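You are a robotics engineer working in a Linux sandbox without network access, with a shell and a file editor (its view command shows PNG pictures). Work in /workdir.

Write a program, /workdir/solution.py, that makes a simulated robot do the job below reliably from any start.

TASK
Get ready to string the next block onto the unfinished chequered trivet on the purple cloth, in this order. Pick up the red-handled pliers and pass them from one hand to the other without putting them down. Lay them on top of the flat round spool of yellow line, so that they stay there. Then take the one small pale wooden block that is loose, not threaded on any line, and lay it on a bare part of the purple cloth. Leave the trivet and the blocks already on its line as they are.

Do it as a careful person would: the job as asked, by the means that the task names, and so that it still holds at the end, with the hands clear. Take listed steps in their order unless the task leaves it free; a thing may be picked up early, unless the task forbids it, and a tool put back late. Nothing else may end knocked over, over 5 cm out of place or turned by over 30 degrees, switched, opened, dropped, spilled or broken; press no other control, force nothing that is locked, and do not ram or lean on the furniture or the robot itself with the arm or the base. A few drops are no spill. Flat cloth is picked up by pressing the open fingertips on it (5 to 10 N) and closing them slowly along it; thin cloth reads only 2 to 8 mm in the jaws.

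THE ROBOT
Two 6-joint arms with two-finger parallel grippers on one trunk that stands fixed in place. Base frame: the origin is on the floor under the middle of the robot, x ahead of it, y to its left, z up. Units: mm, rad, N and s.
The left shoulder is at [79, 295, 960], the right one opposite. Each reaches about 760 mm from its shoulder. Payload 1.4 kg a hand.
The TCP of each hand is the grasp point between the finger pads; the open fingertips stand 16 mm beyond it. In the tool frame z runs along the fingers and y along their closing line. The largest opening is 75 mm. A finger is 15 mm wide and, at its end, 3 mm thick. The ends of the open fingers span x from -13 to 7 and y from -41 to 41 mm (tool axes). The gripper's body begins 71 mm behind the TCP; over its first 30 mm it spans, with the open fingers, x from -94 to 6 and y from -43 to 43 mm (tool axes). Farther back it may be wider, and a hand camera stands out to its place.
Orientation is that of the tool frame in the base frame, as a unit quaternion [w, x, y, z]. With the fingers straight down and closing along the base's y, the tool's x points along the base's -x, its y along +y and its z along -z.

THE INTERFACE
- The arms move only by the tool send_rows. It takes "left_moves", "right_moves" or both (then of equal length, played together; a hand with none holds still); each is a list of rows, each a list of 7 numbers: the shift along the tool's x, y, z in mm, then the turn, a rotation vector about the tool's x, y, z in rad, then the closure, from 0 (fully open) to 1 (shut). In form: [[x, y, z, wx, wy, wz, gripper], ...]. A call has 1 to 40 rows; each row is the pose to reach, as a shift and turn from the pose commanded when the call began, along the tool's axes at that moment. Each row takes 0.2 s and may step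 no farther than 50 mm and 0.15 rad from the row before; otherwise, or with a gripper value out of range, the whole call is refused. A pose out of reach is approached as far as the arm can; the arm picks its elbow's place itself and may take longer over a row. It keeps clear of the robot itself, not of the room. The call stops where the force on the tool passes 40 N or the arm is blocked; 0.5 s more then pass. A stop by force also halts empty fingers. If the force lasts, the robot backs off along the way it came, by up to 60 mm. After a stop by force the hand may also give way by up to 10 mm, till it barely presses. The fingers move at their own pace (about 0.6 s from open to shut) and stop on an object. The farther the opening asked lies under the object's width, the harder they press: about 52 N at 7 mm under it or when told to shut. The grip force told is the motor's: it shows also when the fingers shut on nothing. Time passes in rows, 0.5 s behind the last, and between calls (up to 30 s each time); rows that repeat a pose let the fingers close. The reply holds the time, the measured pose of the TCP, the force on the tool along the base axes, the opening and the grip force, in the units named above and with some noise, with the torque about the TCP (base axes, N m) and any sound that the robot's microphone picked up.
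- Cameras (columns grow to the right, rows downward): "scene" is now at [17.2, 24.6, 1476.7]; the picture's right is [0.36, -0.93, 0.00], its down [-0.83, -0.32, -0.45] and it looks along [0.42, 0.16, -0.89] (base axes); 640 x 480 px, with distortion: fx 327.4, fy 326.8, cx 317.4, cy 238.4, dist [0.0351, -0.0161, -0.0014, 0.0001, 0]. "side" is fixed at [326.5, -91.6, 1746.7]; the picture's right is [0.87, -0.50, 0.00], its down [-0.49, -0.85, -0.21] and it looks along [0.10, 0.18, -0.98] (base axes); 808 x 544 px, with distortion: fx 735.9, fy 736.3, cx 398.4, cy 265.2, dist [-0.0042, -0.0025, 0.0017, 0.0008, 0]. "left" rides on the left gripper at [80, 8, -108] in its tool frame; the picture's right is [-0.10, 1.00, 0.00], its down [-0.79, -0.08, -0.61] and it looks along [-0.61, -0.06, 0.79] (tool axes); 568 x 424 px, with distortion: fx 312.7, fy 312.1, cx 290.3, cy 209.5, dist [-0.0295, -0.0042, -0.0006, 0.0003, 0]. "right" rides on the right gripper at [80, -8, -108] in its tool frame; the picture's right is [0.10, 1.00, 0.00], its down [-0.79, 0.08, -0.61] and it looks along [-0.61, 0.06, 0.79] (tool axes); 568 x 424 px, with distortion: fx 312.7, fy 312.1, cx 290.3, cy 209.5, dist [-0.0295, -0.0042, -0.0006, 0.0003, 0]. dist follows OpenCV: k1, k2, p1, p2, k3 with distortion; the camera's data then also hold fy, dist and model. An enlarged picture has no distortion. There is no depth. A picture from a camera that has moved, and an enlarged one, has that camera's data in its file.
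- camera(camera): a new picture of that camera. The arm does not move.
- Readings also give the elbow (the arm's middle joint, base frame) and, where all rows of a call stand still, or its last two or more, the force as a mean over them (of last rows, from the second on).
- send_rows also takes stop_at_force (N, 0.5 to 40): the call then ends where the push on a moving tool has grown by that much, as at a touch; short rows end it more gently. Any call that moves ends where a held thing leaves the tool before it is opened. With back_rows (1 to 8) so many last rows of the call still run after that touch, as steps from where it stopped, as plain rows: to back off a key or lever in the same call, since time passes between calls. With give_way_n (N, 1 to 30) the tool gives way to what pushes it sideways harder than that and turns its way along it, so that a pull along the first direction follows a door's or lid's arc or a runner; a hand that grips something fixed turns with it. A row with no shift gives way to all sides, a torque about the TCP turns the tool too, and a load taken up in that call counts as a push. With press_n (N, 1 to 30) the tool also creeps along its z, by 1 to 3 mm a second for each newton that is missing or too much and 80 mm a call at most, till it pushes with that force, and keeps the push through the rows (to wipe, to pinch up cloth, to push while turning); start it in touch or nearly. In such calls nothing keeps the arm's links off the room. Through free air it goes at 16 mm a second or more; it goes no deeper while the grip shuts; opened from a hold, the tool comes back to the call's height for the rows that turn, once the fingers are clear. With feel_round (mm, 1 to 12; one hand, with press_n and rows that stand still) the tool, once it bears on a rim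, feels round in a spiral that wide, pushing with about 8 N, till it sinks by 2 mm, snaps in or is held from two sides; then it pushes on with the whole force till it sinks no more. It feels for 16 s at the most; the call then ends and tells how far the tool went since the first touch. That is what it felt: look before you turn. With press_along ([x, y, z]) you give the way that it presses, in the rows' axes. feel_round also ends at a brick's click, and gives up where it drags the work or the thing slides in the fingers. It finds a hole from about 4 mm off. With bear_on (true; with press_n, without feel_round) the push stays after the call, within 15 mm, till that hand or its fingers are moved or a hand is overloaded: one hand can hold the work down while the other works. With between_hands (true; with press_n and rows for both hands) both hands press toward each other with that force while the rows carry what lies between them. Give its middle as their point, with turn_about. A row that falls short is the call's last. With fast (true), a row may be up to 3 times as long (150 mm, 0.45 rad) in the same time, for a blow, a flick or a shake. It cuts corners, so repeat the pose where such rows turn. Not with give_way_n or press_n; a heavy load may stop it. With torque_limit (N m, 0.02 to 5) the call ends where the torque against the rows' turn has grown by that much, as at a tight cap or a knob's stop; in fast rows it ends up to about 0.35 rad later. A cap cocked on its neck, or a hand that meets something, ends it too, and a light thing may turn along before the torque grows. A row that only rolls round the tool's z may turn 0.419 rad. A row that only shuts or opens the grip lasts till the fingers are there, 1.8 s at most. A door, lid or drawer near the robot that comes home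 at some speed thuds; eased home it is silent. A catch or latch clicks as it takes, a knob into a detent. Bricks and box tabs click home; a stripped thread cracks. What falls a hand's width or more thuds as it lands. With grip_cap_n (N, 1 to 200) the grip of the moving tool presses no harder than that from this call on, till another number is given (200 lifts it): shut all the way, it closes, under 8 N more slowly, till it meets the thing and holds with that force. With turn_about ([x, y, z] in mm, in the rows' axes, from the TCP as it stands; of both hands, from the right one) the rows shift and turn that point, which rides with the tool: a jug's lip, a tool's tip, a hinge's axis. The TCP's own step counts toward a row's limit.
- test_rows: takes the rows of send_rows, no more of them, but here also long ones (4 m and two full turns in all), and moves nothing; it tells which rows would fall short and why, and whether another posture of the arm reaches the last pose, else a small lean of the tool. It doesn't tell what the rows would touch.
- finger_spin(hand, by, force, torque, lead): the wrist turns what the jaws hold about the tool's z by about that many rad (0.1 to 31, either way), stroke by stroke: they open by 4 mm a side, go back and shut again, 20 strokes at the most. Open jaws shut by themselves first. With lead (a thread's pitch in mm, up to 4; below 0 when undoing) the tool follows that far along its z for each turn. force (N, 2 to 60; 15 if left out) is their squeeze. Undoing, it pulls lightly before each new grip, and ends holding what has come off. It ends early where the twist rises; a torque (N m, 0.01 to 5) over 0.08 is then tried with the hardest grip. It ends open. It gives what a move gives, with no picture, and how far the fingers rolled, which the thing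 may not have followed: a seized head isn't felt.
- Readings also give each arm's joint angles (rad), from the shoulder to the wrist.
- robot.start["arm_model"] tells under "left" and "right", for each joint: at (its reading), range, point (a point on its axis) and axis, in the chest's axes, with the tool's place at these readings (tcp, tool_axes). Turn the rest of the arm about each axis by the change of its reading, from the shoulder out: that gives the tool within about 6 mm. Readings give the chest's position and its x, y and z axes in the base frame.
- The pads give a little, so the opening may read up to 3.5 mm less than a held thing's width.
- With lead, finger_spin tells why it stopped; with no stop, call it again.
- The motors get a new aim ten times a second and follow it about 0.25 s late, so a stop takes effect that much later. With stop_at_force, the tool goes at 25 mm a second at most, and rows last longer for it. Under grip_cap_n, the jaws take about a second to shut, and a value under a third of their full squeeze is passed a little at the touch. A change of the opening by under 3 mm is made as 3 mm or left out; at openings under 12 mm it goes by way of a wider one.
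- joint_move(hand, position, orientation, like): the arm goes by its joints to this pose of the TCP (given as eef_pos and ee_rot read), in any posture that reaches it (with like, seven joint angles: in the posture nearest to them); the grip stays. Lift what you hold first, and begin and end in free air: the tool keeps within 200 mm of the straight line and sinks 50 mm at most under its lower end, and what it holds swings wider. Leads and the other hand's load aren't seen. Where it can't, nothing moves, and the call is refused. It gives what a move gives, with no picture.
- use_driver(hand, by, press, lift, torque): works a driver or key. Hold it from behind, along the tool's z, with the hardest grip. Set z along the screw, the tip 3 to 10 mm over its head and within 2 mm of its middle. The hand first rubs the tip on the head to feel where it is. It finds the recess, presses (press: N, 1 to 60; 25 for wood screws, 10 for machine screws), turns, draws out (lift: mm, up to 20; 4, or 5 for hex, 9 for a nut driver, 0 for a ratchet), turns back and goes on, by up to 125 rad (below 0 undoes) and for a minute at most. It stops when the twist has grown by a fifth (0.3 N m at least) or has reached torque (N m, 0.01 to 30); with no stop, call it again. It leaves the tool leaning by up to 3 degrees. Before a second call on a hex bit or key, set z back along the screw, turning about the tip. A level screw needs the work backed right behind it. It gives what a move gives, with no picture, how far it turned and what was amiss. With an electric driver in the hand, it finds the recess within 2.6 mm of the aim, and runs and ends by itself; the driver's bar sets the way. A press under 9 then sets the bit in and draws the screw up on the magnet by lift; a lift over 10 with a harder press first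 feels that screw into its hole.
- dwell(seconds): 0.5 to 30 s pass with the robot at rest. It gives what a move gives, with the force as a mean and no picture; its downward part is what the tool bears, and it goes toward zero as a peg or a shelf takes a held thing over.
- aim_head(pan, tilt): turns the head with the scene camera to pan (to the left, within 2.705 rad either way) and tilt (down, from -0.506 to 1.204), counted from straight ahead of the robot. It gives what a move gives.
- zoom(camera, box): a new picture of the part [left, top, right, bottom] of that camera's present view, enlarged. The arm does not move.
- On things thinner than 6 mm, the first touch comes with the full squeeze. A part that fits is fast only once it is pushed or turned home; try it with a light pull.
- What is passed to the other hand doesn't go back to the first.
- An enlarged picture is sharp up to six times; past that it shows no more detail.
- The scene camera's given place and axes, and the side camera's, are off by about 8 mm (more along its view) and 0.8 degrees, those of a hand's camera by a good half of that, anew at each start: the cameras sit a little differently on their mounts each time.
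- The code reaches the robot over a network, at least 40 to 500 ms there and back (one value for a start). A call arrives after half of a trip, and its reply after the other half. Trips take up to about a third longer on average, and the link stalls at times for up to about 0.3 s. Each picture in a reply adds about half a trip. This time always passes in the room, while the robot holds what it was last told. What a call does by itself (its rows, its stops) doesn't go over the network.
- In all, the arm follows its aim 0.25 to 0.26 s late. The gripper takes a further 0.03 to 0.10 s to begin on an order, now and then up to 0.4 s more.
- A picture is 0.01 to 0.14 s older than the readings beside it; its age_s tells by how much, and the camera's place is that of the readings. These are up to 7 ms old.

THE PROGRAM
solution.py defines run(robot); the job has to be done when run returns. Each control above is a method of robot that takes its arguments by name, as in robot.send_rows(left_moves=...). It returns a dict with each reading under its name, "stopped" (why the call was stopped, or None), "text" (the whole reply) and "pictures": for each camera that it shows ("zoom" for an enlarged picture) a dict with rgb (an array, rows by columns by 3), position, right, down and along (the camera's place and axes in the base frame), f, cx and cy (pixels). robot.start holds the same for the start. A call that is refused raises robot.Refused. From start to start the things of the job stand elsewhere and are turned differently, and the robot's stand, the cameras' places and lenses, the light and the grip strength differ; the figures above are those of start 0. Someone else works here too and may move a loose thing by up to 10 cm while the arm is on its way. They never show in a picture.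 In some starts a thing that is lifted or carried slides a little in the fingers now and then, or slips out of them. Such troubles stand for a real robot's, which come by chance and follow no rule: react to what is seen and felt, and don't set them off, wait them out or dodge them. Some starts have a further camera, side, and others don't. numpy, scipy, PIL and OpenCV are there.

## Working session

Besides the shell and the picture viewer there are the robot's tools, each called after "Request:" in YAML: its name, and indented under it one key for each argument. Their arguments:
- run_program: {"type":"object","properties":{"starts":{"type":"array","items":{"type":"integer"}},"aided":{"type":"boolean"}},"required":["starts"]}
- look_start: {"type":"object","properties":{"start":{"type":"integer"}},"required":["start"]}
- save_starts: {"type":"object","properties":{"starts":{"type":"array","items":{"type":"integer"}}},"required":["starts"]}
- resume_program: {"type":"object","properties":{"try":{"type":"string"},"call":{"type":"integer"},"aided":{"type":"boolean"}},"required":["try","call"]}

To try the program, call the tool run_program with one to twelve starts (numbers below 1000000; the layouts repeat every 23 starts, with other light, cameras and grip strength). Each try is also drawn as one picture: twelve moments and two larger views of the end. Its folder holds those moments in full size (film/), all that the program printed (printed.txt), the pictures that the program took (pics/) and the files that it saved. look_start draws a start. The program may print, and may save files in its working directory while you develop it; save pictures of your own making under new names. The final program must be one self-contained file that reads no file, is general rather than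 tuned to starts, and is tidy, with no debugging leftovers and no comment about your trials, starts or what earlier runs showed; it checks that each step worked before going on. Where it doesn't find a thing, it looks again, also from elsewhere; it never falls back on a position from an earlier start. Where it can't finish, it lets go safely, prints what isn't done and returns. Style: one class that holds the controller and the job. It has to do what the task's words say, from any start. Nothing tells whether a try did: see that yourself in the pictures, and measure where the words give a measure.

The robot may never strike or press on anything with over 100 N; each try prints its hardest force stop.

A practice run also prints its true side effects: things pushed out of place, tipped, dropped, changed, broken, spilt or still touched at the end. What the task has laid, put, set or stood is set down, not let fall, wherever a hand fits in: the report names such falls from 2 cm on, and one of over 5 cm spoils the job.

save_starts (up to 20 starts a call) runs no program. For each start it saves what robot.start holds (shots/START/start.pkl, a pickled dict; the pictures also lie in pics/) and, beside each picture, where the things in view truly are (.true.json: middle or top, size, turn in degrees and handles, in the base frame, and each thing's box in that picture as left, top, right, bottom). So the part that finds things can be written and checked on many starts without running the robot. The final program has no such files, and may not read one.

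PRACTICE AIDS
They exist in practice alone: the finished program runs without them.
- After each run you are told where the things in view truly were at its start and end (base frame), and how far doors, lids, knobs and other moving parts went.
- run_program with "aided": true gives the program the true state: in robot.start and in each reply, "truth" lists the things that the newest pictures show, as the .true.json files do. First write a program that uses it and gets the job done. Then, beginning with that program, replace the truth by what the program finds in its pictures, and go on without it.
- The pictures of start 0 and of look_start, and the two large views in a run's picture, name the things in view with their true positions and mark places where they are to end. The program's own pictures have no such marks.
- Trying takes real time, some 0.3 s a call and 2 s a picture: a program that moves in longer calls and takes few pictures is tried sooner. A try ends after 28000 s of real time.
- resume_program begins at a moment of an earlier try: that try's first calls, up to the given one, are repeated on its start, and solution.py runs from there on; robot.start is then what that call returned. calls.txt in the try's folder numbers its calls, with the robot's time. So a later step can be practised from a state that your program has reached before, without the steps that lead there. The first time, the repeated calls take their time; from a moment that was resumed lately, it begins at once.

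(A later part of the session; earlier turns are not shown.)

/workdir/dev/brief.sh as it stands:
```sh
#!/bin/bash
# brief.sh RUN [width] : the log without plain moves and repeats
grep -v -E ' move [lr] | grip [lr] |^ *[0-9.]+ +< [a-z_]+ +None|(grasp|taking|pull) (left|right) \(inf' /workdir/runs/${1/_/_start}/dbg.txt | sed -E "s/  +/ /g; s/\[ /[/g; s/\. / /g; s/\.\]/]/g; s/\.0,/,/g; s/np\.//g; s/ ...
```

```bash
cd /workdir; sed -n '/> let_go/,$p' runs/015_start13/dbg.txt | sed -E 's/( [0-9.-]+\/[0-9.]+){4,}/ ../g; s/  +/ /g; s/ trim.*//' | grep -v held | cut -c1-120 | head -14; echo;  dev/brief.sh 015_15 140 | grep -v -E 'taking|pass_pliers' | head -44
```

```text
 187.6 > let_go
 187.6 > put_down left table
 189.6 move r [491. -81. 942.] err [-7.2 -5.8 -9.6] [-1.9 2.4 0.7]
 201.6 move r [ 294. -358. 966.] err [4.1 2.5 5.6] [ 1.3 -1.3 -0.3]
 201.6 = laying left (0.7, [455.4 398.2 775.6] z(73,6) x[0.14 0.98 0.11], 63.2)
 218.0 move l [485. 356. 859.] err [ 30.5 -38. 13.6] [ -0.8 -1.6 -10.3]
 218.0 sight #17 l table [463. 450. 760.]@0 .. off [0. 0. 1.] [-1.2 -3. 1.4] 
 218.0 = laying left (0.1, [455.9 396.6 775.9] z(94,5) x[0.17 0.98 0.08], 63.0)
 227.2 move l [477. 377. 852.] err [ 20.7 -16.9 6.4] [-0.3 -1.2 -5.5]
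 227.2 sight #18 l table [463. 450. 760.]@0 .. off [0. 0. 1.] [-0.9 -3.1 1.4] 
 227.2 = laying left (0.0, [455.7 396.5 776.5] z(111,4) x[0.17 0.98 0.05], 63.0)
 234.9 move l [471. 386. 822.] err [14.9 -9.8 5.3] [ 0.1 -0.9 -5.6]
 234.9 sight #19 l table [463. 450. 760.]@0 .. off [0. 0. 1.] [-0.8 -3.2 1.3] 
 243.3 move l [472. 385. 796.] err [ 16.3 -10.8 1.4] [ 0. -0.3 -5.9]

 14 survey #2 {pliers: [597 302 768 ]@-18, spool: [497 -182 782 ]@-90, block: [618 -206 764 ]@96, cloth: [499 -19 762 ]@0} yaw 179 {pliers: 
 14 = block_grasp right (2.6, [614 -206 777.5] z(-0,24), 47.0)
 14 = pliers_grasp left (2.6, [640 289 777.4] z(-18,30), 55.0)
 14 > pick_up left pliers pliers_grasp 200
 14 = pliers_grasp left (2.6, [640 289 777.4] z(-18,30), 55.0)
 50 sight #7 l pliers [595 303 768 ]@-19 0.91/0.30 off [0 0 1] [0 -2 -1.6] true [593, 298, 768.0]@-18
 50 = pliers_grasp left (1.9, [637 289 777.4] z(-19,30), 55.0)
 54 sight #8 l pliers None .. off [0 0 2] [0 -2 -1.6] true [510, 344, 768.0]@-66
 54 = descend left False
 59 < pick_up False
 70 survey #9 {pliers: None, spool: [497 -182 782 ]@-120, block: [618 -206 764 ]@94, cloth: [499 -19 762 ]@0} yaw 179 {pliers: False, block:
 88 = block_grasp right (2.6, [614 -206 777.5] z(-2,24), 47.0)
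 88 = pliers_grasp left (0.7, [537 299 776.9] z(88,8), 55.0)
 88 > pick_up left pliers pliers_grasp 200
 88 = pliers_grasp left (0.7, [537 299 776.9] z(88,8), 55.0)
 111 sight #15 l pliers None .. off [0 0 -1] [-1 -1 -1.4] true [510, 344, 768.0]@-66
 111 < pick_up False
 130 survey #16 {pliers: None, spool: [497 -182 782 ]@-120, block: [618 -206 764 ]@95, cloth: [499 -19 762 ]@0} yaw 179 {pliers: False, bloc
 264 = locate pliers False
 266 survey #36 {pliers: None, spool: [497 -181 782 ]@140, block: [618 -206 764 ]@94, cloth: [499 -19 762 ]@0} yaw 179 {pliers: False, block
 403 survey #56 {pliers: None, spool: [497 -182 782 ]@-90, block: [618 -206 764 ]@95, cloth: [499 -19 762 ]@0} yaw 179 {pliers: False, block
 538 survey #76 {pliers: None, spool: [498 -182 782 ]@-90, block: [618 -206 764 ]@92, cloth: [499 -19 762 ]@0} yaw 179 {pliers: False, block
 568 = block_grasp right (2.4, [614 -206 777.5] z(2,24), 47.0)
 568 = pliers_grasp left (0.7, [536 298 776.9] z(88,8), 55.0)
 568 > pick_up left pliers pliers_grasp 200
 568 = pliers_grasp left (0.7, [536 298 776.9] z(88,8), 55.0)
 589 sight #84 l pliers None .. off [0 0 -1] [-1 -1 -1.4] true [510, 344, 768.0]@-66
 589 < pick_up False
 589 > let_go
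 607 END cpu 271 {pliers: False, block: False}
```

```bash
cd /workdir; wc -l dev/parts/*.py; cat dev/parts/d_motion.py
```

```text
  256 dev/parts/a_geom.py
  102 dev/parts/b_cam.py
  349 dev/parts/c_see.py
  363 dev/parts/d_motion.py
  141 dev/parts/e_plan.py
  228 dev/parts/f_job.py
 1439 total


class Job:
    """Drives the robot through the job."""

    def __init__(self, robot):
        self.robot = robot
        self.state = robot.start
        self.command = {hand: self.reading(hand) for hand in SIDE}   # the pose that each arm was last told
        self.trim = {hand: np.zeros(6) for hand in SIDE}             # shift and turn that commands need on top
        self.offset = {hand: np.zeros(6) for hand in SIDE}           # true shift and turn against the reading
        self.mount = {hand: [] for hand in SIDE}                     # measurements of its camera's shift on the mount
        self.hue = {hand: MAT_HUE for hand in SIDE}                  # of the mat, in that hand's camera
        self.asked = {hand: FULL_OPENING for hand in SIDE}           # the opening last asked for
        self.held = {hand: None for hand in SIDE}                    # name and pose in the tool frame
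        self.places = dict.fromkeys(OUTLINES)                        # poses of the lying things, None if unknown
        self.last_known = {}                                         # where each of them was last known to be
        self.seen_by = {}                                            # which hand last saw each of them
        self.mat_yaw = 0.0
        self.eye = None                                              # where the map was seen from
        self.table = self.bare = self.trivet = self.clutter = None   # masks on the map
        self.relief = np.full(MAP_SHAPE, TABLE + CLUTTER_HEIGHT)     # top of whatever stands on the table
        self.free = np.zeros(MAP_SHAPE)                              # distance to those things and the table's edge
        self.off_clutter = np.zeros(MAP_SHAPE)                       # distance to those that are not part of the job
        self.taker = None                                            # the hand that the pliers were passed to
        self.laid = {"pliers": False, "block": False}

    # ------------------------------------------------------------------------------------------ the arms

    def reading(self, hand):
        w, x, y, z = self.state[hand + "_ee_rot"]
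        return np.array(self.state[hand + "_eef_pos"], float), Rotation.from_quat([x, y, z, w]).as_matrix()

    def joints(self, hand):
        return np.delete(np.array(self.state[hand + "_joint angles"], float), 2)

    def opening(self, hand):
        return self.state[hand + "_opening"]

    def pose(self, hand):
        """Where the hand is believed to be."""
        return offset_pose(self.reading(hand), self.offset[hand])

    def solve(self, hand, pose):
        """Joint readings at which the hand truly has this pose, and the room left to the arm's limits."""
        return solve_arm(hand, offset_pose(pose, -self.offset[hand]))

    def clearance(self, hand, q, opening, held, landing=False):
        """The least gap from the hand and what it holds to the table's things and the robot's own body.

        In landing, the fingertips and what they hold may rest on whatever is under them.
        """
        pose, (shoulder, elbow, wrist, knuckle) = forward(hand, q)
        pose = offset_pose(pose, self.offset[hand])
        hull = hand_hull(opening)
        body, feet = placed(pose, hull), placed(pose, np.vstack([fingertips(opening), span_of(held)]))
        points, housings = np.concatenate([body, feet], -2), np.stack([wrist, knuckle], -2)
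        underfoot = feet[..., 2] - on_map(self.relief, feet)
        gaps = [body[..., 2] - on_map(self.relief, body), np.where(landing & (underfoot > -3), np.inf, underfoot),
                housings[..., 2] - on_map(self.relief, housings) - 50, off_plate(points), off_plate(housings) - 50,
                off_segment(points, arm_base(hand) - 70 * UP, arm_base(hand)) - 60,
                off_segment(points, shoulder, elbow) - 45,
                off_segment(body[..., hull[:, 0] > 40, :], elbow, wrist) - 40]
        return np.concatenate(gaps, -1).min(-1)

    def gap_to_other_arm(self, hand, q):
        pose, (_, elbow, wrist, knuckle) = forward(hand, q)
        own = np.vstack([hand_hull(self.opening(hand))[::3], fingertips(self.opening(hand)), span_of(self.held[hand])])
        points = np.concatenate([placed(pose, own), np.stack([wrist, knuckle, (elbow + wrist) / 2], -2)], -2)
        other = OTHER[hand]
        pose, chain = forward(other, self.joints(other))
        palm, camera_root, camera = placed(pose, np.array([[-35, 0, -45.0], [0, 0, -115], [95, 0, -115]]))
        links = [(a, b, 75) for a, b in zip(chain, chain[1:] + (palm,))] + [(camera_root, camera, 35)]
        if self.held[other]:
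            links.append((*placed(pose, span_of(self.held[other])[[0, -1]]), 40))
        return np.min([off_segment(points, a, b).min(-1) - radius for a, b, radius in links], 0)

    def send(self, hand, poses, **options):
        """Plays commanded poses as rows.  False if the call was stopped or fell short."""
        shifts, axes = compose(inverse(self.command[hand]), poses)
        rows = [np.zeros(6)]
        for goal in np.hstack([shifts, turn_of(axes)]):
            step = goal - rows[-1]
            parts = int(max(np.linalg.norm(step[:3]) / 48, np.linalg.norm(step[3:]) / 0.145)) + 1
            rows += list(np.linspace(rows[-1], goal, parts + 1)[1:])
        closure = 1 - self.asked[hand] / FULL_OPENING
        rows = [[*map(float, row), closure] for row in rows[1:41]]
        self.state = self.robot.send_rows(**{hand + "_moves": rows}, **options)
        for side in SIDE:
            if self.held[side] and self.opening(side) < 2.5:
                self.last_known[self.held[side][0]], self.held[side] = self.pose(side)[0], None
        if self.state["stopped"] or "as far as the arm can" in self.state["text"]:
            self.command[hand], self.trim[hand] = self.reading(hand), np.zeros(6)
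            return False
        self.command[hand] = compose(self.command[hand], (np.array(rows[-1][:3]), turned(rows[-1][3:6])))
        return True

    def follow(self, hand, path, pace, learn=True):
        """Follows a path of joint readings at about pace mm a row, easing in and out.

        Each joint is led by its friction's play and by the load's sag; what error is left trims later commands.
        """
        (positions, axes), _ = forward(hand, path)
        efforts = np.max([np.linalg.norm(np.diff(positions, axis=0), axis=1) / pace,
                          angle_between(axes[:-1], axes[1:]) / 0.08, np.abs(np.diff(path, axis=0)).max(1) / 0.08], 0)
        done = np.concatenate([[0], np.cumsum(efforts + 1e-6)])
        legs = np.linspace(0, done[-1], int(done[-1] / 23) + 2)
        weight = WEIGHTS[self.held[hand][0]] if self.held[hand] else 0.0
        last, lead = path[0], np.zeros(6)
        for begin, end in zip(legs, legs[1:]):
            share = np.linspace(0, 1, int(1.5 * (end - begin)) + 3)[1:]
            at = begin + (end - begin) * share ** 2 * (3 - 2 * share)
            aims = np.stack([np.interp(at, done, joint) for joint in path.T], 1)
            for aim in aims:
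                moves = np.abs(aim - last) > 2e-3
                lead, last = np.where(moves, np.sign(aim - last), lead), np.where(moves, aim, last)
                aim += lead * play(hand, aim) - sag(hand, aim, weight)
            if not self.send(hand, offset_pose(forward(hand, aims)[0], self.trim[hand])):
                return False
        if learn:
            position, reached = self.reading(hand)
            error = np.concatenate([positions[-1] - position, turn_of(axes[-1] @ reached.T)])
            limit = np.repeat([25, 0.08], 3)
            self.trim[hand] = np.clip(self.trim[hand] + 0.5 * error, -limit, limit)
        return True

    def line(self, hand, goal, pace=10, learn=True, start=None):
        """Goes straight to a pose, from the hand's own or from the one that it is pressing towards."""
        position, axes = start or self.pose(hand)
        share = np.linspace(0, 1, 16)[:, None]
        path, room = self.solve(hand, (position + share * (goal[0] - position),
                                       turned(share * turn_of(goal[1] @ axes.T)) @ axes))
        return room[3:].min() > -2 and self.follow(hand, path, pace, learn)

    def travel(self, hand, goal):
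        """Goes to a pose along a curve in joint space that keeps clear of everything, and a load over bare table."""
        start, (end, room) = self.joints(hand), self.solve(hand, goal)
        if room < 0:
            return False
        share = np.linspace(0, 1, 31)[:, None]
        bows = np.hstack([3 * share * (1 - share) ** 2, 3 * share ** 2 * (1 - share)])

        def paths(bends):
            return start + share * (end - start) + bows @ bends.reshape(-1, 2, 6)

        def gaps(q):
            return np.minimum(self.clearance(hand, q, self.opening(hand), self.held[hand]),
                              self.gap_to_other_arm(hand, q))

        def cost(bends):
            q = paths(bends)
            positions, gap = forward(hand, q)[0][0], gaps(q)
            fall = short_of(on_map(self.free, positions), 50) / 12 + (positions[..., 2] - TABLE) / 60
            return (np.linalg.norm(np.diff(positions, axis=1), axis=2).sum(1) / 100
                    + np.linalg.norm(np.diff(q, axis=1), axis=2).sum(1) + bool(self.held[hand]) * fall.mean(1)
                    + (short_of(gap, 40) ** 2).mean(1) / 30 + short_of(gap.min(1), least + 4)
                    + short_of(joint_room(q), 6).mean(1) * 3 + short_of(joint_room(q), 0).max(1) * 5)

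        least = min(gaps(np.stack([start, end])).min(), 28) - 8
        for spread in (0.2, 0.7):
            path = paths(minimise(cost, np.zeros(12), spread, rounds=12, count=80)[0])[0]
            if gaps(path).min() >= least:
                return self.follow(hand, path, 16 if self.held[hand] else 30)
        return False

    def rise(self, hand):
        """Draws the hand back from the table, as far as it needs to and has room to."""
        distances = np.arange(0, 91, 10.0)
        poses = backed_off(self.pose(hand), distances)
        q, room = self.solve(hand, poses)
        gap = self.clearance(hand, q, self.opening(hand), self.held[hand])
        goal = cheapest(short_of(gap, 50) + 10 * short_of(room, 1) + distances / 100, poses)[1]
        return np.linalg.norm(goal[0] - poses[0][0]) < 1 or self.line(hand, goal, pace=7)

    def park(self, hand):
        """Takes an empty hand out of the way of the other one and of the head's view."""
        position, yaw = PARKING[hand]
        if not self.held[hand] and np.linalg.norm(self.pose(hand)[0] - position) > 40:
            self.rise(hand)
            self.travel(hand, (position, pointing_down(yaw, 0.1)))

    def grip(self, hand, opening, force=200):
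        """Sets the opening and waits for the fingers."""
        self.asked[hand] = float(np.clip(opening, 0, FULL_OPENING))
        position, axes = self.command[hand]
        self.send(hand, (position[None], axes[None]), grip_cap_n=force)

    # ------------------------------------------------------------------------------------------ the cameras

    def picture(self, camera, box=None):
        reply = self.robot.camera(camera=camera) if box is None else self.robot.zoom(camera=camera, box=box)
        picture = dict(reply["pictures"][camera if box is None else "zoom"])
        axes = np.stack([picture["right"], picture["down"], picture["along"]], 1)
        picture["pose"] = np.array(picture["position"], float), turned(turn_of(axes))
        return picture

    def hand_picture(self, hand):
        """A picture of a hand's camera, posed in the tool frame.  Open fingers show how the camera truly sits."""
        picture = self.picture(hand)
        if not self.holder("pliers"):
            self.hue[hand] = hue_of_mat(picture["rgb"], self.hue[hand])
        picture["layers"] = colour_layers(picture["rgb"], self.hue[hand])
        position, axes = picture["pose"] = compose(inverse(self.reading(hand)), picture["pose"])
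        if self.opening(hand) > 30 and not self.held[hand]:
            (shift, _), match, _ = fit_outline(picture, finger_outline(self.opening(hand)), (np.zeros(3), np.eye(3)),
                                               [4, 4, 4, 0, 0, 0], 1.5)
            if match > 0.5:
                self.mount[hand].append(-shift)
        picture["pose"] = position + np.median(self.mount[hand] or [np.zeros(3)], 0), axes
        return hidden(picture, gripper_pieces(self.opening(hand)))

    def look(self, hand):
        """A hand picture of the table, placed in the base frame after levelling the hand by the mat's weave."""
        picture = self.hand_picture(hand)
        if self.held[hand]:
            self.check_grip(hand, picture)
            picture = hidden(picture, pieces_of(self.held[hand]))
        self.offset[hand] = weave_offset(picture, self.reading(hand), self.mat_yaw, self.offset[hand])
        return dict(picture, pose=compose(self.pose(hand), picture["pose"]))

    def check_grip(self, hand, picture):
        """Measures how held pliers sit in the fingers, for they may slide or swing."""
        name, pose = self.held[hand]
        if name == "pliers":
            for seen, match, share in fit_held_pliers(picture, pose, [4, 4, 4, 0.05, 0.06, 0.1], pads_on(pose)):
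                if match > 0.65 and share > 0.25 and (np.abs(pads_on(seen)) < [90, 7, 18]).all():
                    self.held[hand] = name, seen
                    break

    def survey(self):
        """Maps the table with the head's camera and notes where the things lie."""
        for hand in SIDE:
            self.park(hand)
        self.state = self.robot.aim_head(pan=0.25, tilt=1.0)
        pictures = [self.picture("scene")]
        for column, row in project(pictures[0], SURVEY_SPOTS).astype(int).tolist():
            pictures.append(self.picture("scene", [column - 110, row - 82, column + 110, row + 83]))
        plan = plan_view(pictures)
        layers = plan["layers"] = colour_layers(plan["rgb"], hue_of_mat(plan["rgb"], MAT_HUE))
        mat = largest(grown(blur(layers["mat"], 2.5) > 0.5, -2))
        if self.table is None:
            self.eye, self.mat_yaw = plan["pose"][0], weave_yaw(plan, mat)
            self.table = filled(largest(grown(mat, -8)), convex=True)
            purple = blur(layers["cloth"], 1) > 0.4
            cloth = filled(largest(grown(purple, 2)), convex=True)
            self.bare = cloth & purple
            self.trivet = grown(grown(cloth & ~purple, -3), 3)
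            row, column = np.unravel_index(blur(distance_from(~self.bare), 4).argmax(), MAP_SHAPE)
            self.places["cloth"] = lying(*(MAP_ORIGIN + MAP_CELL * np.array([column, row])), 0.0, TABLE + 2)
        if not any(self.held.values()):
            things = filled(grown(self.table, -14) & ~grown(mat, 2)) & ~grown(self.bare | self.trivet, 6)
            self.clutter = grown(grown(things, -8), 8)
        self.seen_by.clear()
        self.note("spool", self.find(plan, "spool", self.where("spool")) or self.places["spool"])
        if not self.holder("pliers"):
            pliers = self.find(plan, "pliers", self.where("pliers"))
            if self.laid["pliers"] and pliers and self.off_centre(pliers) > WELL_LAID + 10:
                self.laid = dict.fromkeys(self.laid, False)
            self.note("pliers", pliers or self.laid["pliers"] and self.places["pliers"] or None)
        if not self.holder("block"):
            self.note("block", self.find(plan, "block", self.where("block")))

    def find(self, picture, name, where):
        """The pose of a thing in a picture, or None.  Once passed, the pliers may also lie on the spool."""
        spool = self.places["spool"]
        if name == "pliers" and self.taker and spool:
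            pliers = find_thing(picture, name, where & grown(footprint("spool", spool), 40), spool[0][2])
            if pliers and self.off_centre(pliers) < SPOOL_RADIUS:
                return pliers
        return find_thing(picture, name, where)

    def off_centre(self, pliers):
        """How far the pliers' balance point is from the middle of the spool's top; inf if they lie lower."""
        spool = self.places["spool"][0]
        return level_distance(placed(pliers, BALANCE["pliers"][None])[0], spool) if pliers[0][2] > spool[2] else np.inf

    def where(self, name):
        """The part of the map where it is worth looking for a thing."""
        near = within(arm_base("left"), 790) | within(arm_base("right"), 790)
        where = near & (distance_from(self.table) < 60) & ~grown(self.trivet, 3)
        if name == "block":
            where &= self.table & ~self.clutter & (distance_from(self.trivet) > 14)
            for other in ("spool", "pliers"):
                if self.places[other]:
                    where &= ~footprint(other, self.places[other])
        return where

    def note(self, name, pose):
        """Puts a thing on the map, or takes it off, and works out the relief anew."""
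        self.places[name] = pose
        if pose:
            self.last_known[name] = pose[0]
        if pose and name in ("spool", "pliers"):
            self.clutter = grown(grown(self.clutter & (distance_from(footprint(name, pose)) > 18), -8), 8)
        raised = level_grid(MAP_ORIGIN, MAP_CELL, MAP_SHAPE, TABLE + CLUTTER_HEIGHT) - self.eye
        rims = on_map(self.clutter, self.eye + raised * (TABLE - self.eye[2]) / raised[..., 2:])
        solids = [(self.trivet, 11), (self.clutter | rims, CLUTTER_HEIGHT)]
        if self.places["spool"]:
            solids.append((footprint("spool", self.places["spool"]), SPOOL_HEIGHT))
        if self.laid["pliers"]:
            solids.append((footprint("pliers", self.places["pliers"]), SPOOL_HEIGHT + 2 * PLIERS_HALF_HEIGHT))
        distances = [distance_from(mask) for mask, _ in solids]
        self.relief = TABLE + np.max([height * (distance < 4 + height / 4)
                                      for distance, (_, height) in zip(distances, solids)], 0)
        self.off_clutter = distances[1]
        self.free = np.min(distances + [0.6 * (distance_from(~self.table) - 50)], 0)

    def lookouts(self, hand, name):
        """Poses from which a hand sees the table piece by piece, beginning where a thing was last known to be."""
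        spots = level_grid(MAP_ORIGIN + 70, 150, (9, 6), TABLE).reshape(-1, 3)
        spots = spots[on_map(self.table, spots) & (level_distance(spots, arm_base(hand)) < 720)]
        first = self.last_known.get(name, arm_base(hand) + [180, 0, 0]) * [1, 1, 0] + TABLE * UP
        veer, tilt, distance = grid_of([0, -0.6, 0.6], np.radians(np.arange(-40, 46, 5)), [130, 170])
        for spot in [first, *spots[np.argsort(level_distance(spots, first))][:7]]:
            away = spot - arm_base(hand)
            axes = pointing_down(np.arctan2(away[1], away[0]) + veer, tilt)
            poses = spot - distance[:, None] * axes[..., 2], axes
            q, room = self.solve(hand, poses)
            gap = self.clearance(hand, q, self.opening(hand), self.held[hand])
            cost, pose = cheapest(np.where((room > 6) & (gap > 35), veer ** 2 + (tilt + 0.2) ** 2 - distance / 200, np.inf), poses)
            if cost < np.inf:
                yield spot, pose

    def locate(self, name, hands):
        """Finds a thing that is not on the map: from the head and, failing that, from these hands."""
        if not self.places[name]:
            self.survey()
        for hand in hands:
            for spot, pose in self.lookouts(hand, name):
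                if self.places[name]:
                    return True
                if self.travel(hand, pose):
                    self.note(name, self.find(self.look(hand), name, self.where(name) & within(spot, 220)))
            if not self.places[name]:
                self.park(hand)
        return bool(self.places[name])

    def sight(self, hand, name):
        """Looks at a thing or a place from a hand and notes where it is.  False if it is not to be seen.

        At a hand's first sight, a small difference from the map is taken as the hand's own error.
        """
        picture, expected = self.look(hand), self.places[name]
        first, self.seen_by[name] = self.seen_by.get(name) != hand, hand
        if name == "table":
            return True
        if name == "cloth":
            seen = track_cloth(picture, self.bare, expected)
            if seen:
                self.offset[hand][:2] += (expected[0] - seen[0])[:2]
            return bool(seen) or not first
        if not first and share_in_view(picture, name, expected) < LEAST_SHARE[name]:
            return True
        seen = track_thing(picture, name, expected, 14 if first else 6)
        if not seen:
            seen = self.find(picture, name, self.where(name) & within(expected[0], 170))
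        if not (seen or first) and shows_colour(picture, name, expected):
            return True
        if seen and first and name != "pliers" and level_distance(seen[0], expected[0]) < 32:
            self.offset[hand][:2] += (expected[0] - seen[0])[:2]
            seen = np.append(expected[0][:2], seen[0][2]), seen[1]
        self.note(name, seen)
        return bool(seen)
```

```bash
cd /workdir; cat dev/parts/e_plan.py
```

```text
    # ------------------------------------------------------------------------------------------ choosing poses
    # Each plan gives (cost, tool pose, opening, ...) for a thing's pose; the cost is inf where it can't be done.

    def approach_cost(self, hand, poses, opening, held, wanted_gap):
        """Cost of working at these poses and of coming down to them."""
        cost = 0.4 * angle_between(poses[1], self.pose(hand)[1])
        for distance in (0, 30, HOVER):
            q, room = self.solve(hand, backed_off(poses, distance))
            gap = self.clearance(hand, q, opening, held, landing=True)
            cost = cost + np.where((room < 2) | (gap < 4), np.inf, (short_of(room, 15) / 10) ** 2
                                   + (short_of(gap, wanted_gap) / 7) ** 2)
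        return cost

    def laying(self, hand, place, held=None):
        """How to lay what the hand holds, or would hold, on a place; the opening is that for letting go."""
        name, grip = held = held or self.held[hand]
        yaw, pitch, lean = grid_of(np.radians(np.arange(0, 360, 10)), [0, -0.8, 0.8, -1.6, 1.6, -2.6, 2.6], [0, -1.3, 1.3])
        slant = np.stack([lean, pitch, 0 * yaw], 1)
        axes = turned(yaw[:, None] * UP) @ grip[1].T @ turned(slant * SLANTS[name])
        poses = place[0] - axes @ placed(grip, BALANCE[name][None])[0], axes
        span = placed(poses, span_of(held))
        opening = self.opening(hand) + 9 if held is self.held[hand] else {"pliers": 60, "block": 35}[name]
        feet = np.concatenate([span, placed(poses, fingertips(opening - 9))], 1)
        lowest = np.where(level_distance(feet, place[0]) < SPOOL_RADIUS, feet[..., 2], np.inf).min(1)
        poses[0][:, 2] += place[0][2] - lowest
        cost = self.approach_cost(hand, poses, opening, held, 18) + dot(slant, slant)
        if name == "block":
            cost += (short_of(on_map(distance_from(self.trivet), span).min(1), 16) / 6) ** 2
        else:
            cost += (short_of(on_map(self.off_clutter, span).min(1), 25) / 9) ** 2
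            if self.places["block"]:
                block = self.places["block"][0]
                ways = [off_segment(span, block, block + 160 * unit((end - block) * [1, 1, 0])).min(1)
                        for end in (self.places["cloth"][0], arm_base(self.nearest_hand("cloth")))]
                cost += (short_of(np.min(ways, 0), 70) / 16) ** 2
        return *cheapest(cost, poses), opening

    def laying_costs(self, hand, name, place, spots, flips, tilts):
        """What laying a thing would cost after each grasp: so far along it, with the hand so turned and so tilted."""
        grasps, index = np.unique(np.stack(np.broadcast_arrays(spots, flips, tilts), 1), axis=0, return_inverse=True)
        grips = (inverse(standing(np.array([spot, 0, 0]), pointing_down(flip, tilt), 0, -ORIGIN_HEIGHT[name]))
                 for spot, flip, tilt in grasps)
        return np.array([self.laying(hand, place, (name, grip))[0] for grip in grips])[index.ravel()]

    def nearest_hand(self, name):
        return min(SIDE, key=lambda hand: level_distance(self.places[name][0], arm_base(hand)))

    def pliers_grasp(self, hand, pliers):
        """How to take lying pliers, if it can be with their handles in view.

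        The first hand takes the head and leaves their middle free for the second.
        """
        flip, tilt, lean, skew = grid_of([0, np.pi], np.radians(np.arange(-30, 46, 7.5)),
                                         [0, -0.12, 0.12, -0.22, 0.22], [0, -0.25, 0.25])
        yaw = yaw_of(pliers) + flip + skew
        axes = turned(lean[:, None] * heading(yaw)) @ pointing_down(yaw, tilt)
        awkward = flip + ((tilt + 0.1) / 0.45) ** 2 + (lean / 0.08) ** 2 + (skew / 0.15) ** 2
        plans = []
        for spot, extra in ({-18: 0, 0: 1, -40: 1.5, 50: 3} if self.taker else {50: 0, -45: 3, -62: 6}).items():
            opening = 55.0 if spot > 30 else FULL_OPENING
            poses = standing(placed(pliers, np.array([[spot, 0, 0]]))[0], axes, opening, pliers[0][2] - PLIERS_HALF_HEIGHT)
            cost = self.approach_cost(hand, poses, opening, None, 25) + awkward + extra
            cost[(spot * np.cos(flip) <= 0) & (tilt < -0.3)] = np.inf     # the gripper's body would come down on them
            if self.taker and cost.min() < np.inf:
                good = cost < cost.min() + 8
                cost[good] += self.laying_costs(hand, "pliers", self.places["spool"], spot, flip[good], tilt[good])
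                cost[~good] = np.inf
            plans.append((*cheapest(cost, poses), opening))
        return min(plans, key=lambda plan: plan[0])

    def taking(self, taker, held_at):
        """How to take pliers that the other hand holds so far along them, so that they can be laid on the spool.

        The pose is given against the pliers' far face, and the fingers go a little deeper than on a table.
        """
        spots = [spot for spot in (0, -22, -40, 50) if abs(spot - held_at) > 30]
        spot, flip, tilt = grid_of(spots, [0, np.pi], np.radians(np.arange(0, 36, 7)))
        cost = (self.laying_costs(taker, "pliers", self.places["spool"], spot, flip, tilt) + flip + (tilt / 0.35) ** 2
                + ((spot + 20) / 18) ** 2 + (short_of(np.abs(spot - held_at), 46) / 4) ** 2)
        return cheapest(cost, standing(spot[:, None] * [1.0, 0, 0], pointing_down(flip, tilt), 0, -PLIERS_HALF_HEIGHT - 4.5))

    def meeting(self, giver, taker, grip):
        """Where the giver offers the pliers: low over bare table, with room for both arms."""
        pliers = self.held[giver][1]
        far_face = compose(pliers, TURNED_OVER)
        stances = {giver: [compose(pliers, backed_off(inverse(pliers), distance)) for distance in (0, HOVER)],
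                   taker: [compose(far_face, backed_off(grip, distance)) for distance in (0, STAND_OFF)]}
        free = self.free
        if self.places["block"]:
            free = np.minimum(free, 30 + distance_from(footprint("block", self.places["block"])))

        def offers(choices):
            yaw, tilt, roll = choices[..., 3:].T
            axes = pointing_down(SIDE[giver] * (yaw - np.pi / 2), np.pi / 2 + tilt) @ turned(SIDE[giver] * roll[..., None] * UP)
            return choices[..., :3] - axes @ pliers[0], axes

        def cost(choices):
            offer = offers(choices)
            total = (0.5 * choices[:, 3] ** 2 + choices[:, 4] ** 2 + ((choices[:, 2] - TABLE) / 70) ** 2
                     + (short_of(on_map(free, choices[:, :3]), 75) / 25) ** 2)
            for hand, poses in stances.items():
                for pose in poses:
                    q, room = self.solve(hand, compose(offer, pose))
                    gap = self.clearance(hand, q, FULL_OPENING, self.held[hand])
                    total += (short_of(room, 20) / 6) ** 2 + (short_of(gap, 50) / 10) ** 2
            return total

        searches = [minimise(cost, [520, 30, 880, 0, 0, roll], [90, 90, 25, 0.4, 0.2, 0.3], rounds=18)
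                    for roll in (-1.4, 0, 1.4)]
        return offers(min(searches, key=lambda search: search[1])[0])

    def block_grasp(self, hand, block):
        """How to take the lying block so that it can be laid on the cloth."""
        flip, skew, tilt = grid_of([0, np.pi], np.radians(np.arange(-18, 19, 6)), np.radians(np.arange(-20, 43, 4)))
        awkward = (skew / 0.2) ** 2 + (tilt / 0.6) ** 2 + self.laying_costs(hand, "block", self.places["cloth"], 0, 0, tilt)
        plans = []
        for across, width in ((0, BLOCK[1]), (np.pi / 2, BLOCK[0])):
            opening = width + 22
            poses = standing(block[0], pointing_down(yaw_of(block) + across + flip + skew, tilt), opening, TABLE)
            plans.append((*cheapest(self.approach_cost(hand, poses, opening, None, 18) + awkward + across, poses), opening))
        return min(plans, key=lambda plan: plan[0])

    def block_pull(self, hand, block):
        """How to hook shut fingers over a far block's edge and slide it nearer; the plan ends with the way to slide it."""
        away = block[0] - arm_base(hand)
        yaw, tilt, roll, veer, length, beyond = grid_of(
            np.arctan2(away[1], away[0]) + np.radians([-30, -15, 0, 15, 30]), np.radians(np.arange(32, 61, 4)),
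            [-np.pi / 2, np.pi / 2], np.radians([-18, 0, 18]), [50, 75, 100], [5, 8, 12])
        axes = pointing_down(yaw, tilt) @ turned(roll[:, None] * UP)
        far_edge = (heading(yaw) @ block[1] @ HULLS["block"].T).max(1)
        tip_height = short_of(beyond * np.tan(np.radians(80) - tilt), BLOCK[2])
        poses = standing(block[0] + (far_edge + beyond)[:, None] * heading(yaw) - 7 * axes[..., 2], axes, 0, TABLE + tip_height)
        way = -length[:, None] * heading(yaw + veer)
        goal = block[0] + way + short_of(BLOCK[2] / np.tan(np.radians(80) - tilt), beyond)[:, None] * heading(yaw)
        reach = level_distance(goal, arm_base(self.nearest_hand("cloth")))
        cost = (self.approach_cost(hand, poses, 0, None, 15) + self.approach_cost(hand, (poses[0] + way, axes), 0, None, 15)
                + (np.maximum(reach - 600, 0) / 18) ** 2 + (short_of(on_map(self.free, goal), 55) / 12) ** 2
                + (short_of(on_map(self.free, goal - way / 2), 30) / 5) ** 2
                + (veer / 0.3) ** 2 + length / 60 + (tilt / 0.9) ** 2 + ((12 - beyond) / 3.5) ** 2)
        return *cheapest(cost, poses), 0.0, way[np.argmin(cost)]
```

```bash
cd /workdir; cat dev/parts/f_job.py
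```

```text
    # ------------------------------------------------------------------------------------------ taking and laying

    def holder(self, name):
        return next((hand for hand in SIDE if self.held[hand] and self.held[hand][0] == name), None)

    def come_down(self, hand, name, planner):
        """Lands a hand as the planner has it for a thing or a place, looking afresh at each stage.

        Gives the plan that was followed, or None with the hand up again.
        """
        self.park(OTHER[hand])
        sighted = False
        for _ in range(7):
            planned_for, held = self.places[name], self.held[hand]
            plan = cost, goal, opening, *_ = planner(hand, planned_for)
            if cost == np.inf:
                break
            if not held and opening != self.asked[hand]:
                self.grip(hand, opening)
            hover, (position, axes) = backed_off(goal, HOVER), self.pose(hand)
            if not sighted or np.linalg.norm(hover[0] - position) > 45 or angle_between(hover[1], axes) > 0.35:
                sighted = self.travel(hand, hover) and self.sight(hand, name)
            elif self.descend(hand, name, goal):
                return plan
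            else:
                sighted = self.rise(hand) and self.places[name] and self.sight(hand, name)
            if not sighted or bool(held) != bool(self.held[hand]):
                break
        self.rise(hand)
        return None

    def descend(self, hand, name, planned):
        """Goes down in stages, following the thing, till the hand bears lightly.  False if the plan no longer holds."""
        planned_for, held = self.places[name], self.held[hand]
        relative, goal = compose(inverse(planned_for), planned), planned
        for distance in (40, 18, -PRESS):
            aim = backed_off(goal, distance) if distance > 0 else (goal[0] + distance * UP, goal[1])
            if not (self.line(hand, aim, 8 if distance > 20 else 4, learn=distance > 0) and self.sight(hand, name)):
                return False
            place = self.places[name]
            goal = compose(place, relative)[0] if name == "pliers" else planned[0] + place[0] - planned_for[0], planned[1]
            if (level_distance(goal[0], planned[0]) > 14 or (name != "spool" and angle_between(place[1], planned_for[1]) > 0.3)
                    or (held and not self.holds_as(hand, held))):
                return False
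        miss = self.pose(hand)[0] - goal[0]
        return np.linalg.norm(miss[:2]) < 9 and miss[2] < 12

    def holds_as(self, hand, held):
        """Whether the hand still holds its load about as it did."""
        return bool(self.held[hand]) and np.abs(span_of(self.held[hand]) - span_of(held)).max() < 12

    def pick_up(self, hand, name, planner, force):
        if not self.come_down(hand, name, planner):
            return False
        position, axes = compose(inverse(self.pose(hand)), self.places[name])
        wide = self.asked[hand]
        self.grip(hand, 0, force)
        if self.opening(hand) < {"pliers": 18, "block": 3}[name]:
            self.grip(hand, wide)
            self.rise(hand)
            return False
        self.held[hand] = name, (position - [0, placed((position, axes), HULLS[name]).mean(0)[1], 0], axes)
        self.note(name, None)
        self.rise(hand)
        if self.held[hand]:
            self.look(hand)
        return bool(self.held[hand])

    def put_down(self, hand, place):
        """Sets what the hand holds down on a place and draws back.  Gives the pose that it was left in, or None."""
        plan = self.come_down(hand, place, self.laying)
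        if not plan:
            return None
        position, axes = self.pose(hand)
        pose = compose((position, axes), self.held[hand][1])
        self.line(hand, (position + EASE * UP, axes), pace=4, learn=False, start=(position - PRESS * UP, axes))
        self.held[hand] = None
        self.grip(hand, plan[2])
        self.line(hand, backed_off((position, axes), 12), pace=4)
        self.grip(hand, plan[2] + 12)
        self.rise(hand)
        return pose

    def hand_over(self, giver, taker):
        """The taker comes up to the pliers from their far face, by its own camera, and the giver lets go."""
        self.grip(taker, FULL_OPENING)
        grip = self.taking(taker, pads_on(self.held[giver][1])[0])[1]
        if not self.travel(giver, self.meeting(giver, taker, grip)):
            return False
        if self.held[giver]:
            self.check_grip(giver, self.hand_picture(giver))
        if not self.held[giver]:
            return False
        pliers = compose(compose(self.pose(giver), self.held[giver][1]), TURNED_OVER)
        pivot = pads_on(self.held[giver][1]) * [1, -1, -1]
        if not self.travel(taker, compose(pliers, backed_off(grip, STAND_OFF))):
            return False
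        spread, taken = np.repeat([15, 0.1], 3), False
        for distance in (60, 28, 0, 0, 0, 0):
            seen, match, _ = fit_held_pliers(self.hand_picture(taker), compose(inverse(self.pose(taker)), pliers),
                                             spread, pivot)[0]
            if match < 0.58 or not self.held[giver]:
                break
            pliers, spread = compose(self.pose(taker), seen), np.repeat([4, 0.03], 3)
            if (np.abs(inverse(seen)[0] - grip[0]) < [6, 4, 3]).all():
                self.grip(taker, 0)
                taken = self.opening(taker) > (20 if grip[0][0] > 30 else 43)
                break
            if not self.line(taker, compose(pliers, backed_off(grip, distance)), pace=6):
                break
        leaving = giver if taken else taker
        if taken:
            face = compose(self.pose(giver), self.held[giver][1]) if self.held[giver] else compose(pliers, TURNED_OVER)
            self.held[taker], self.held[giver], self.taker = ("pliers", seen), None, taker
        else:
            face = pliers
        self.grip(leaving, FULL_OPENING)
        self.line(leaving, compose(face, backed_off(compose(inverse(face), self.pose(leaving)), HOVER)), pace=7)
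        if taken and self.held[taker]:
            self.check_grip(taker, self.hand_picture(taker))
        return taken

    def pull_block(self):
        """Slides a block that is too far for a grasp nearer."""
        hand = min(SIDE, key=lambda side: self.block_pull(side, self.places["block"])[0])
        plan = self.come_down(hand, "block", self.block_pull)
        if not plan:
            return False
        (position, axes), way, block = self.pose(hand), plan[3], self.places["block"]
        pressed = position - 1.5 * PRESS * UP
        self.line(hand, (pressed + way, axes), pace=4, learn=False, start=(pressed, axes))
        self.rise(hand)
        picture = self.look(hand)
        self.note("block", find_thing(picture, "block", self.where("block") & within(block[0] + way / 2, 110)))
        return bool(self.places["block"])

    def hand_for_block(self):
        """The hand that is to take the block, once it has been brought within easy reach; None if it is lost."""
        for pulls in range(5):
            cost, hand = min((self.block_grasp(side, self.places["block"])[0], side) for side in SIDE)
            if cost < 4.5 + 3 * pulls or not self.pull_block():
                break
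        return hand if self.places["block"] else None

    # ------------------------------------------------------------------------------------------ the job

    def pass_pliers(self):
        giver = self.holder("pliers")
        if not giver:
            if not (self.locate("spool", SIDE) and self.locate("pliers", SIDE)):
                return
            if self.places["block"] and level_distance(self.places["block"][0], self.places["spool"][0]) < 160:
                self.hand_for_block()       # once on the spool, the pliers would be in the way of sliding it
            giver = min(SIDE, key=lambda hand: self.pliers_grasp(hand, self.places["pliers"])[0]
                        + min(self.taking(OTHER[hand], 50)[0], 100))
            if not self.pick_up(giver, "pliers", self.pliers_grasp, 200):
                return
        if not self.hand_over(giver, OTHER[giver]) and not self.held[giver]:
            self.park(OTHER[giver])

    def lay_pliers(self):
        hand = self.taker
        if not self.locate("spool", [hand]):
            return
        if not (self.held[hand] or self.locate("pliers", [hand]) and self.pick_up(hand, "pliers", self.pliers_grasp, 200)):
            return
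        left_as = self.put_down(hand, "spool")
        if left_as:
            level = lying(*left_as[0][:2], yaw_of(left_as), self.places["spool"][0][2] + PLIERS_HALF_HEIGHT)
            pliers = track_thing(self.look(hand), "pliers", level, 8)
            self.laid["pliers"] = bool(pliers) and self.off_centre(pliers) < WELL_LAID
            self.note("pliers", pliers)
            self.survey()

    def lay_block(self):
        hand = self.holder("block")
        if not hand:
            if not self.locate("block", SIDE):
                return
            hand = self.hand_for_block()
            if not (hand and self.pick_up(hand, "block", self.block_grasp, 25)):
                return
        left_as = self.put_down(hand, "cloth")
        if left_as:
            block = track_thing(self.look(hand), "block", lying(*left_as[0][:2], yaw_of(left_as), TABLE + 6), 6)
            self.survey()
            block = self.places["block"] or block
            self.laid["block"] = self.laid["pliers"] and bool(block) and on_map(self.bare, block[0])

    def let_go(self):
        """Sets down whatever a hand still holds on the freest part of the table near it."""
        grid = level_grid(MAP_ORIGIN, MAP_CELL, MAP_SHAPE, TABLE)
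        for hand in SIDE:
            for reach in (430, 560):
                if self.held[hand]:
                    merit = np.minimum(self.free, 100) - np.abs(level_distance(grid, arm_base(hand)) - reach)
                    self.places["table"] = grid[np.unravel_index(merit.argmax(), MAP_SHAPE)], np.eye(3)
                    self.put_down(hand, "table")

    def steps_left(self):
        steps = [(self.taker, self.pass_pliers, "pass the pliers from one hand to the other"),
                 (self.laid["pliers"], self.lay_pliers, "lay the pliers on the spool"),
                 (self.laid["block"], self.lay_block, "lay the loose block on the cloth")]
        return [(step, words) for done, step, words in steps if not done]

    def work(self):
        for hand in SIDE:
            self.hand_picture(hand)
        tries = {}
        while self.steps_left():
            step, words = self.steps_left()[0]
            tries[words] = tries.get(words, 0) + 1
            if tries[words] > TRIES:
                break
            try:
                step()
            except self.robot.Refused as refusal:
                print("A call was refused:", refusal)
        self.let_go()
        for hand in SIDE:
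            self.park(hand)
        for _, words in self.steps_left():
            print("Not done:", words)


def run(robot):
    Job(robot).work()
```

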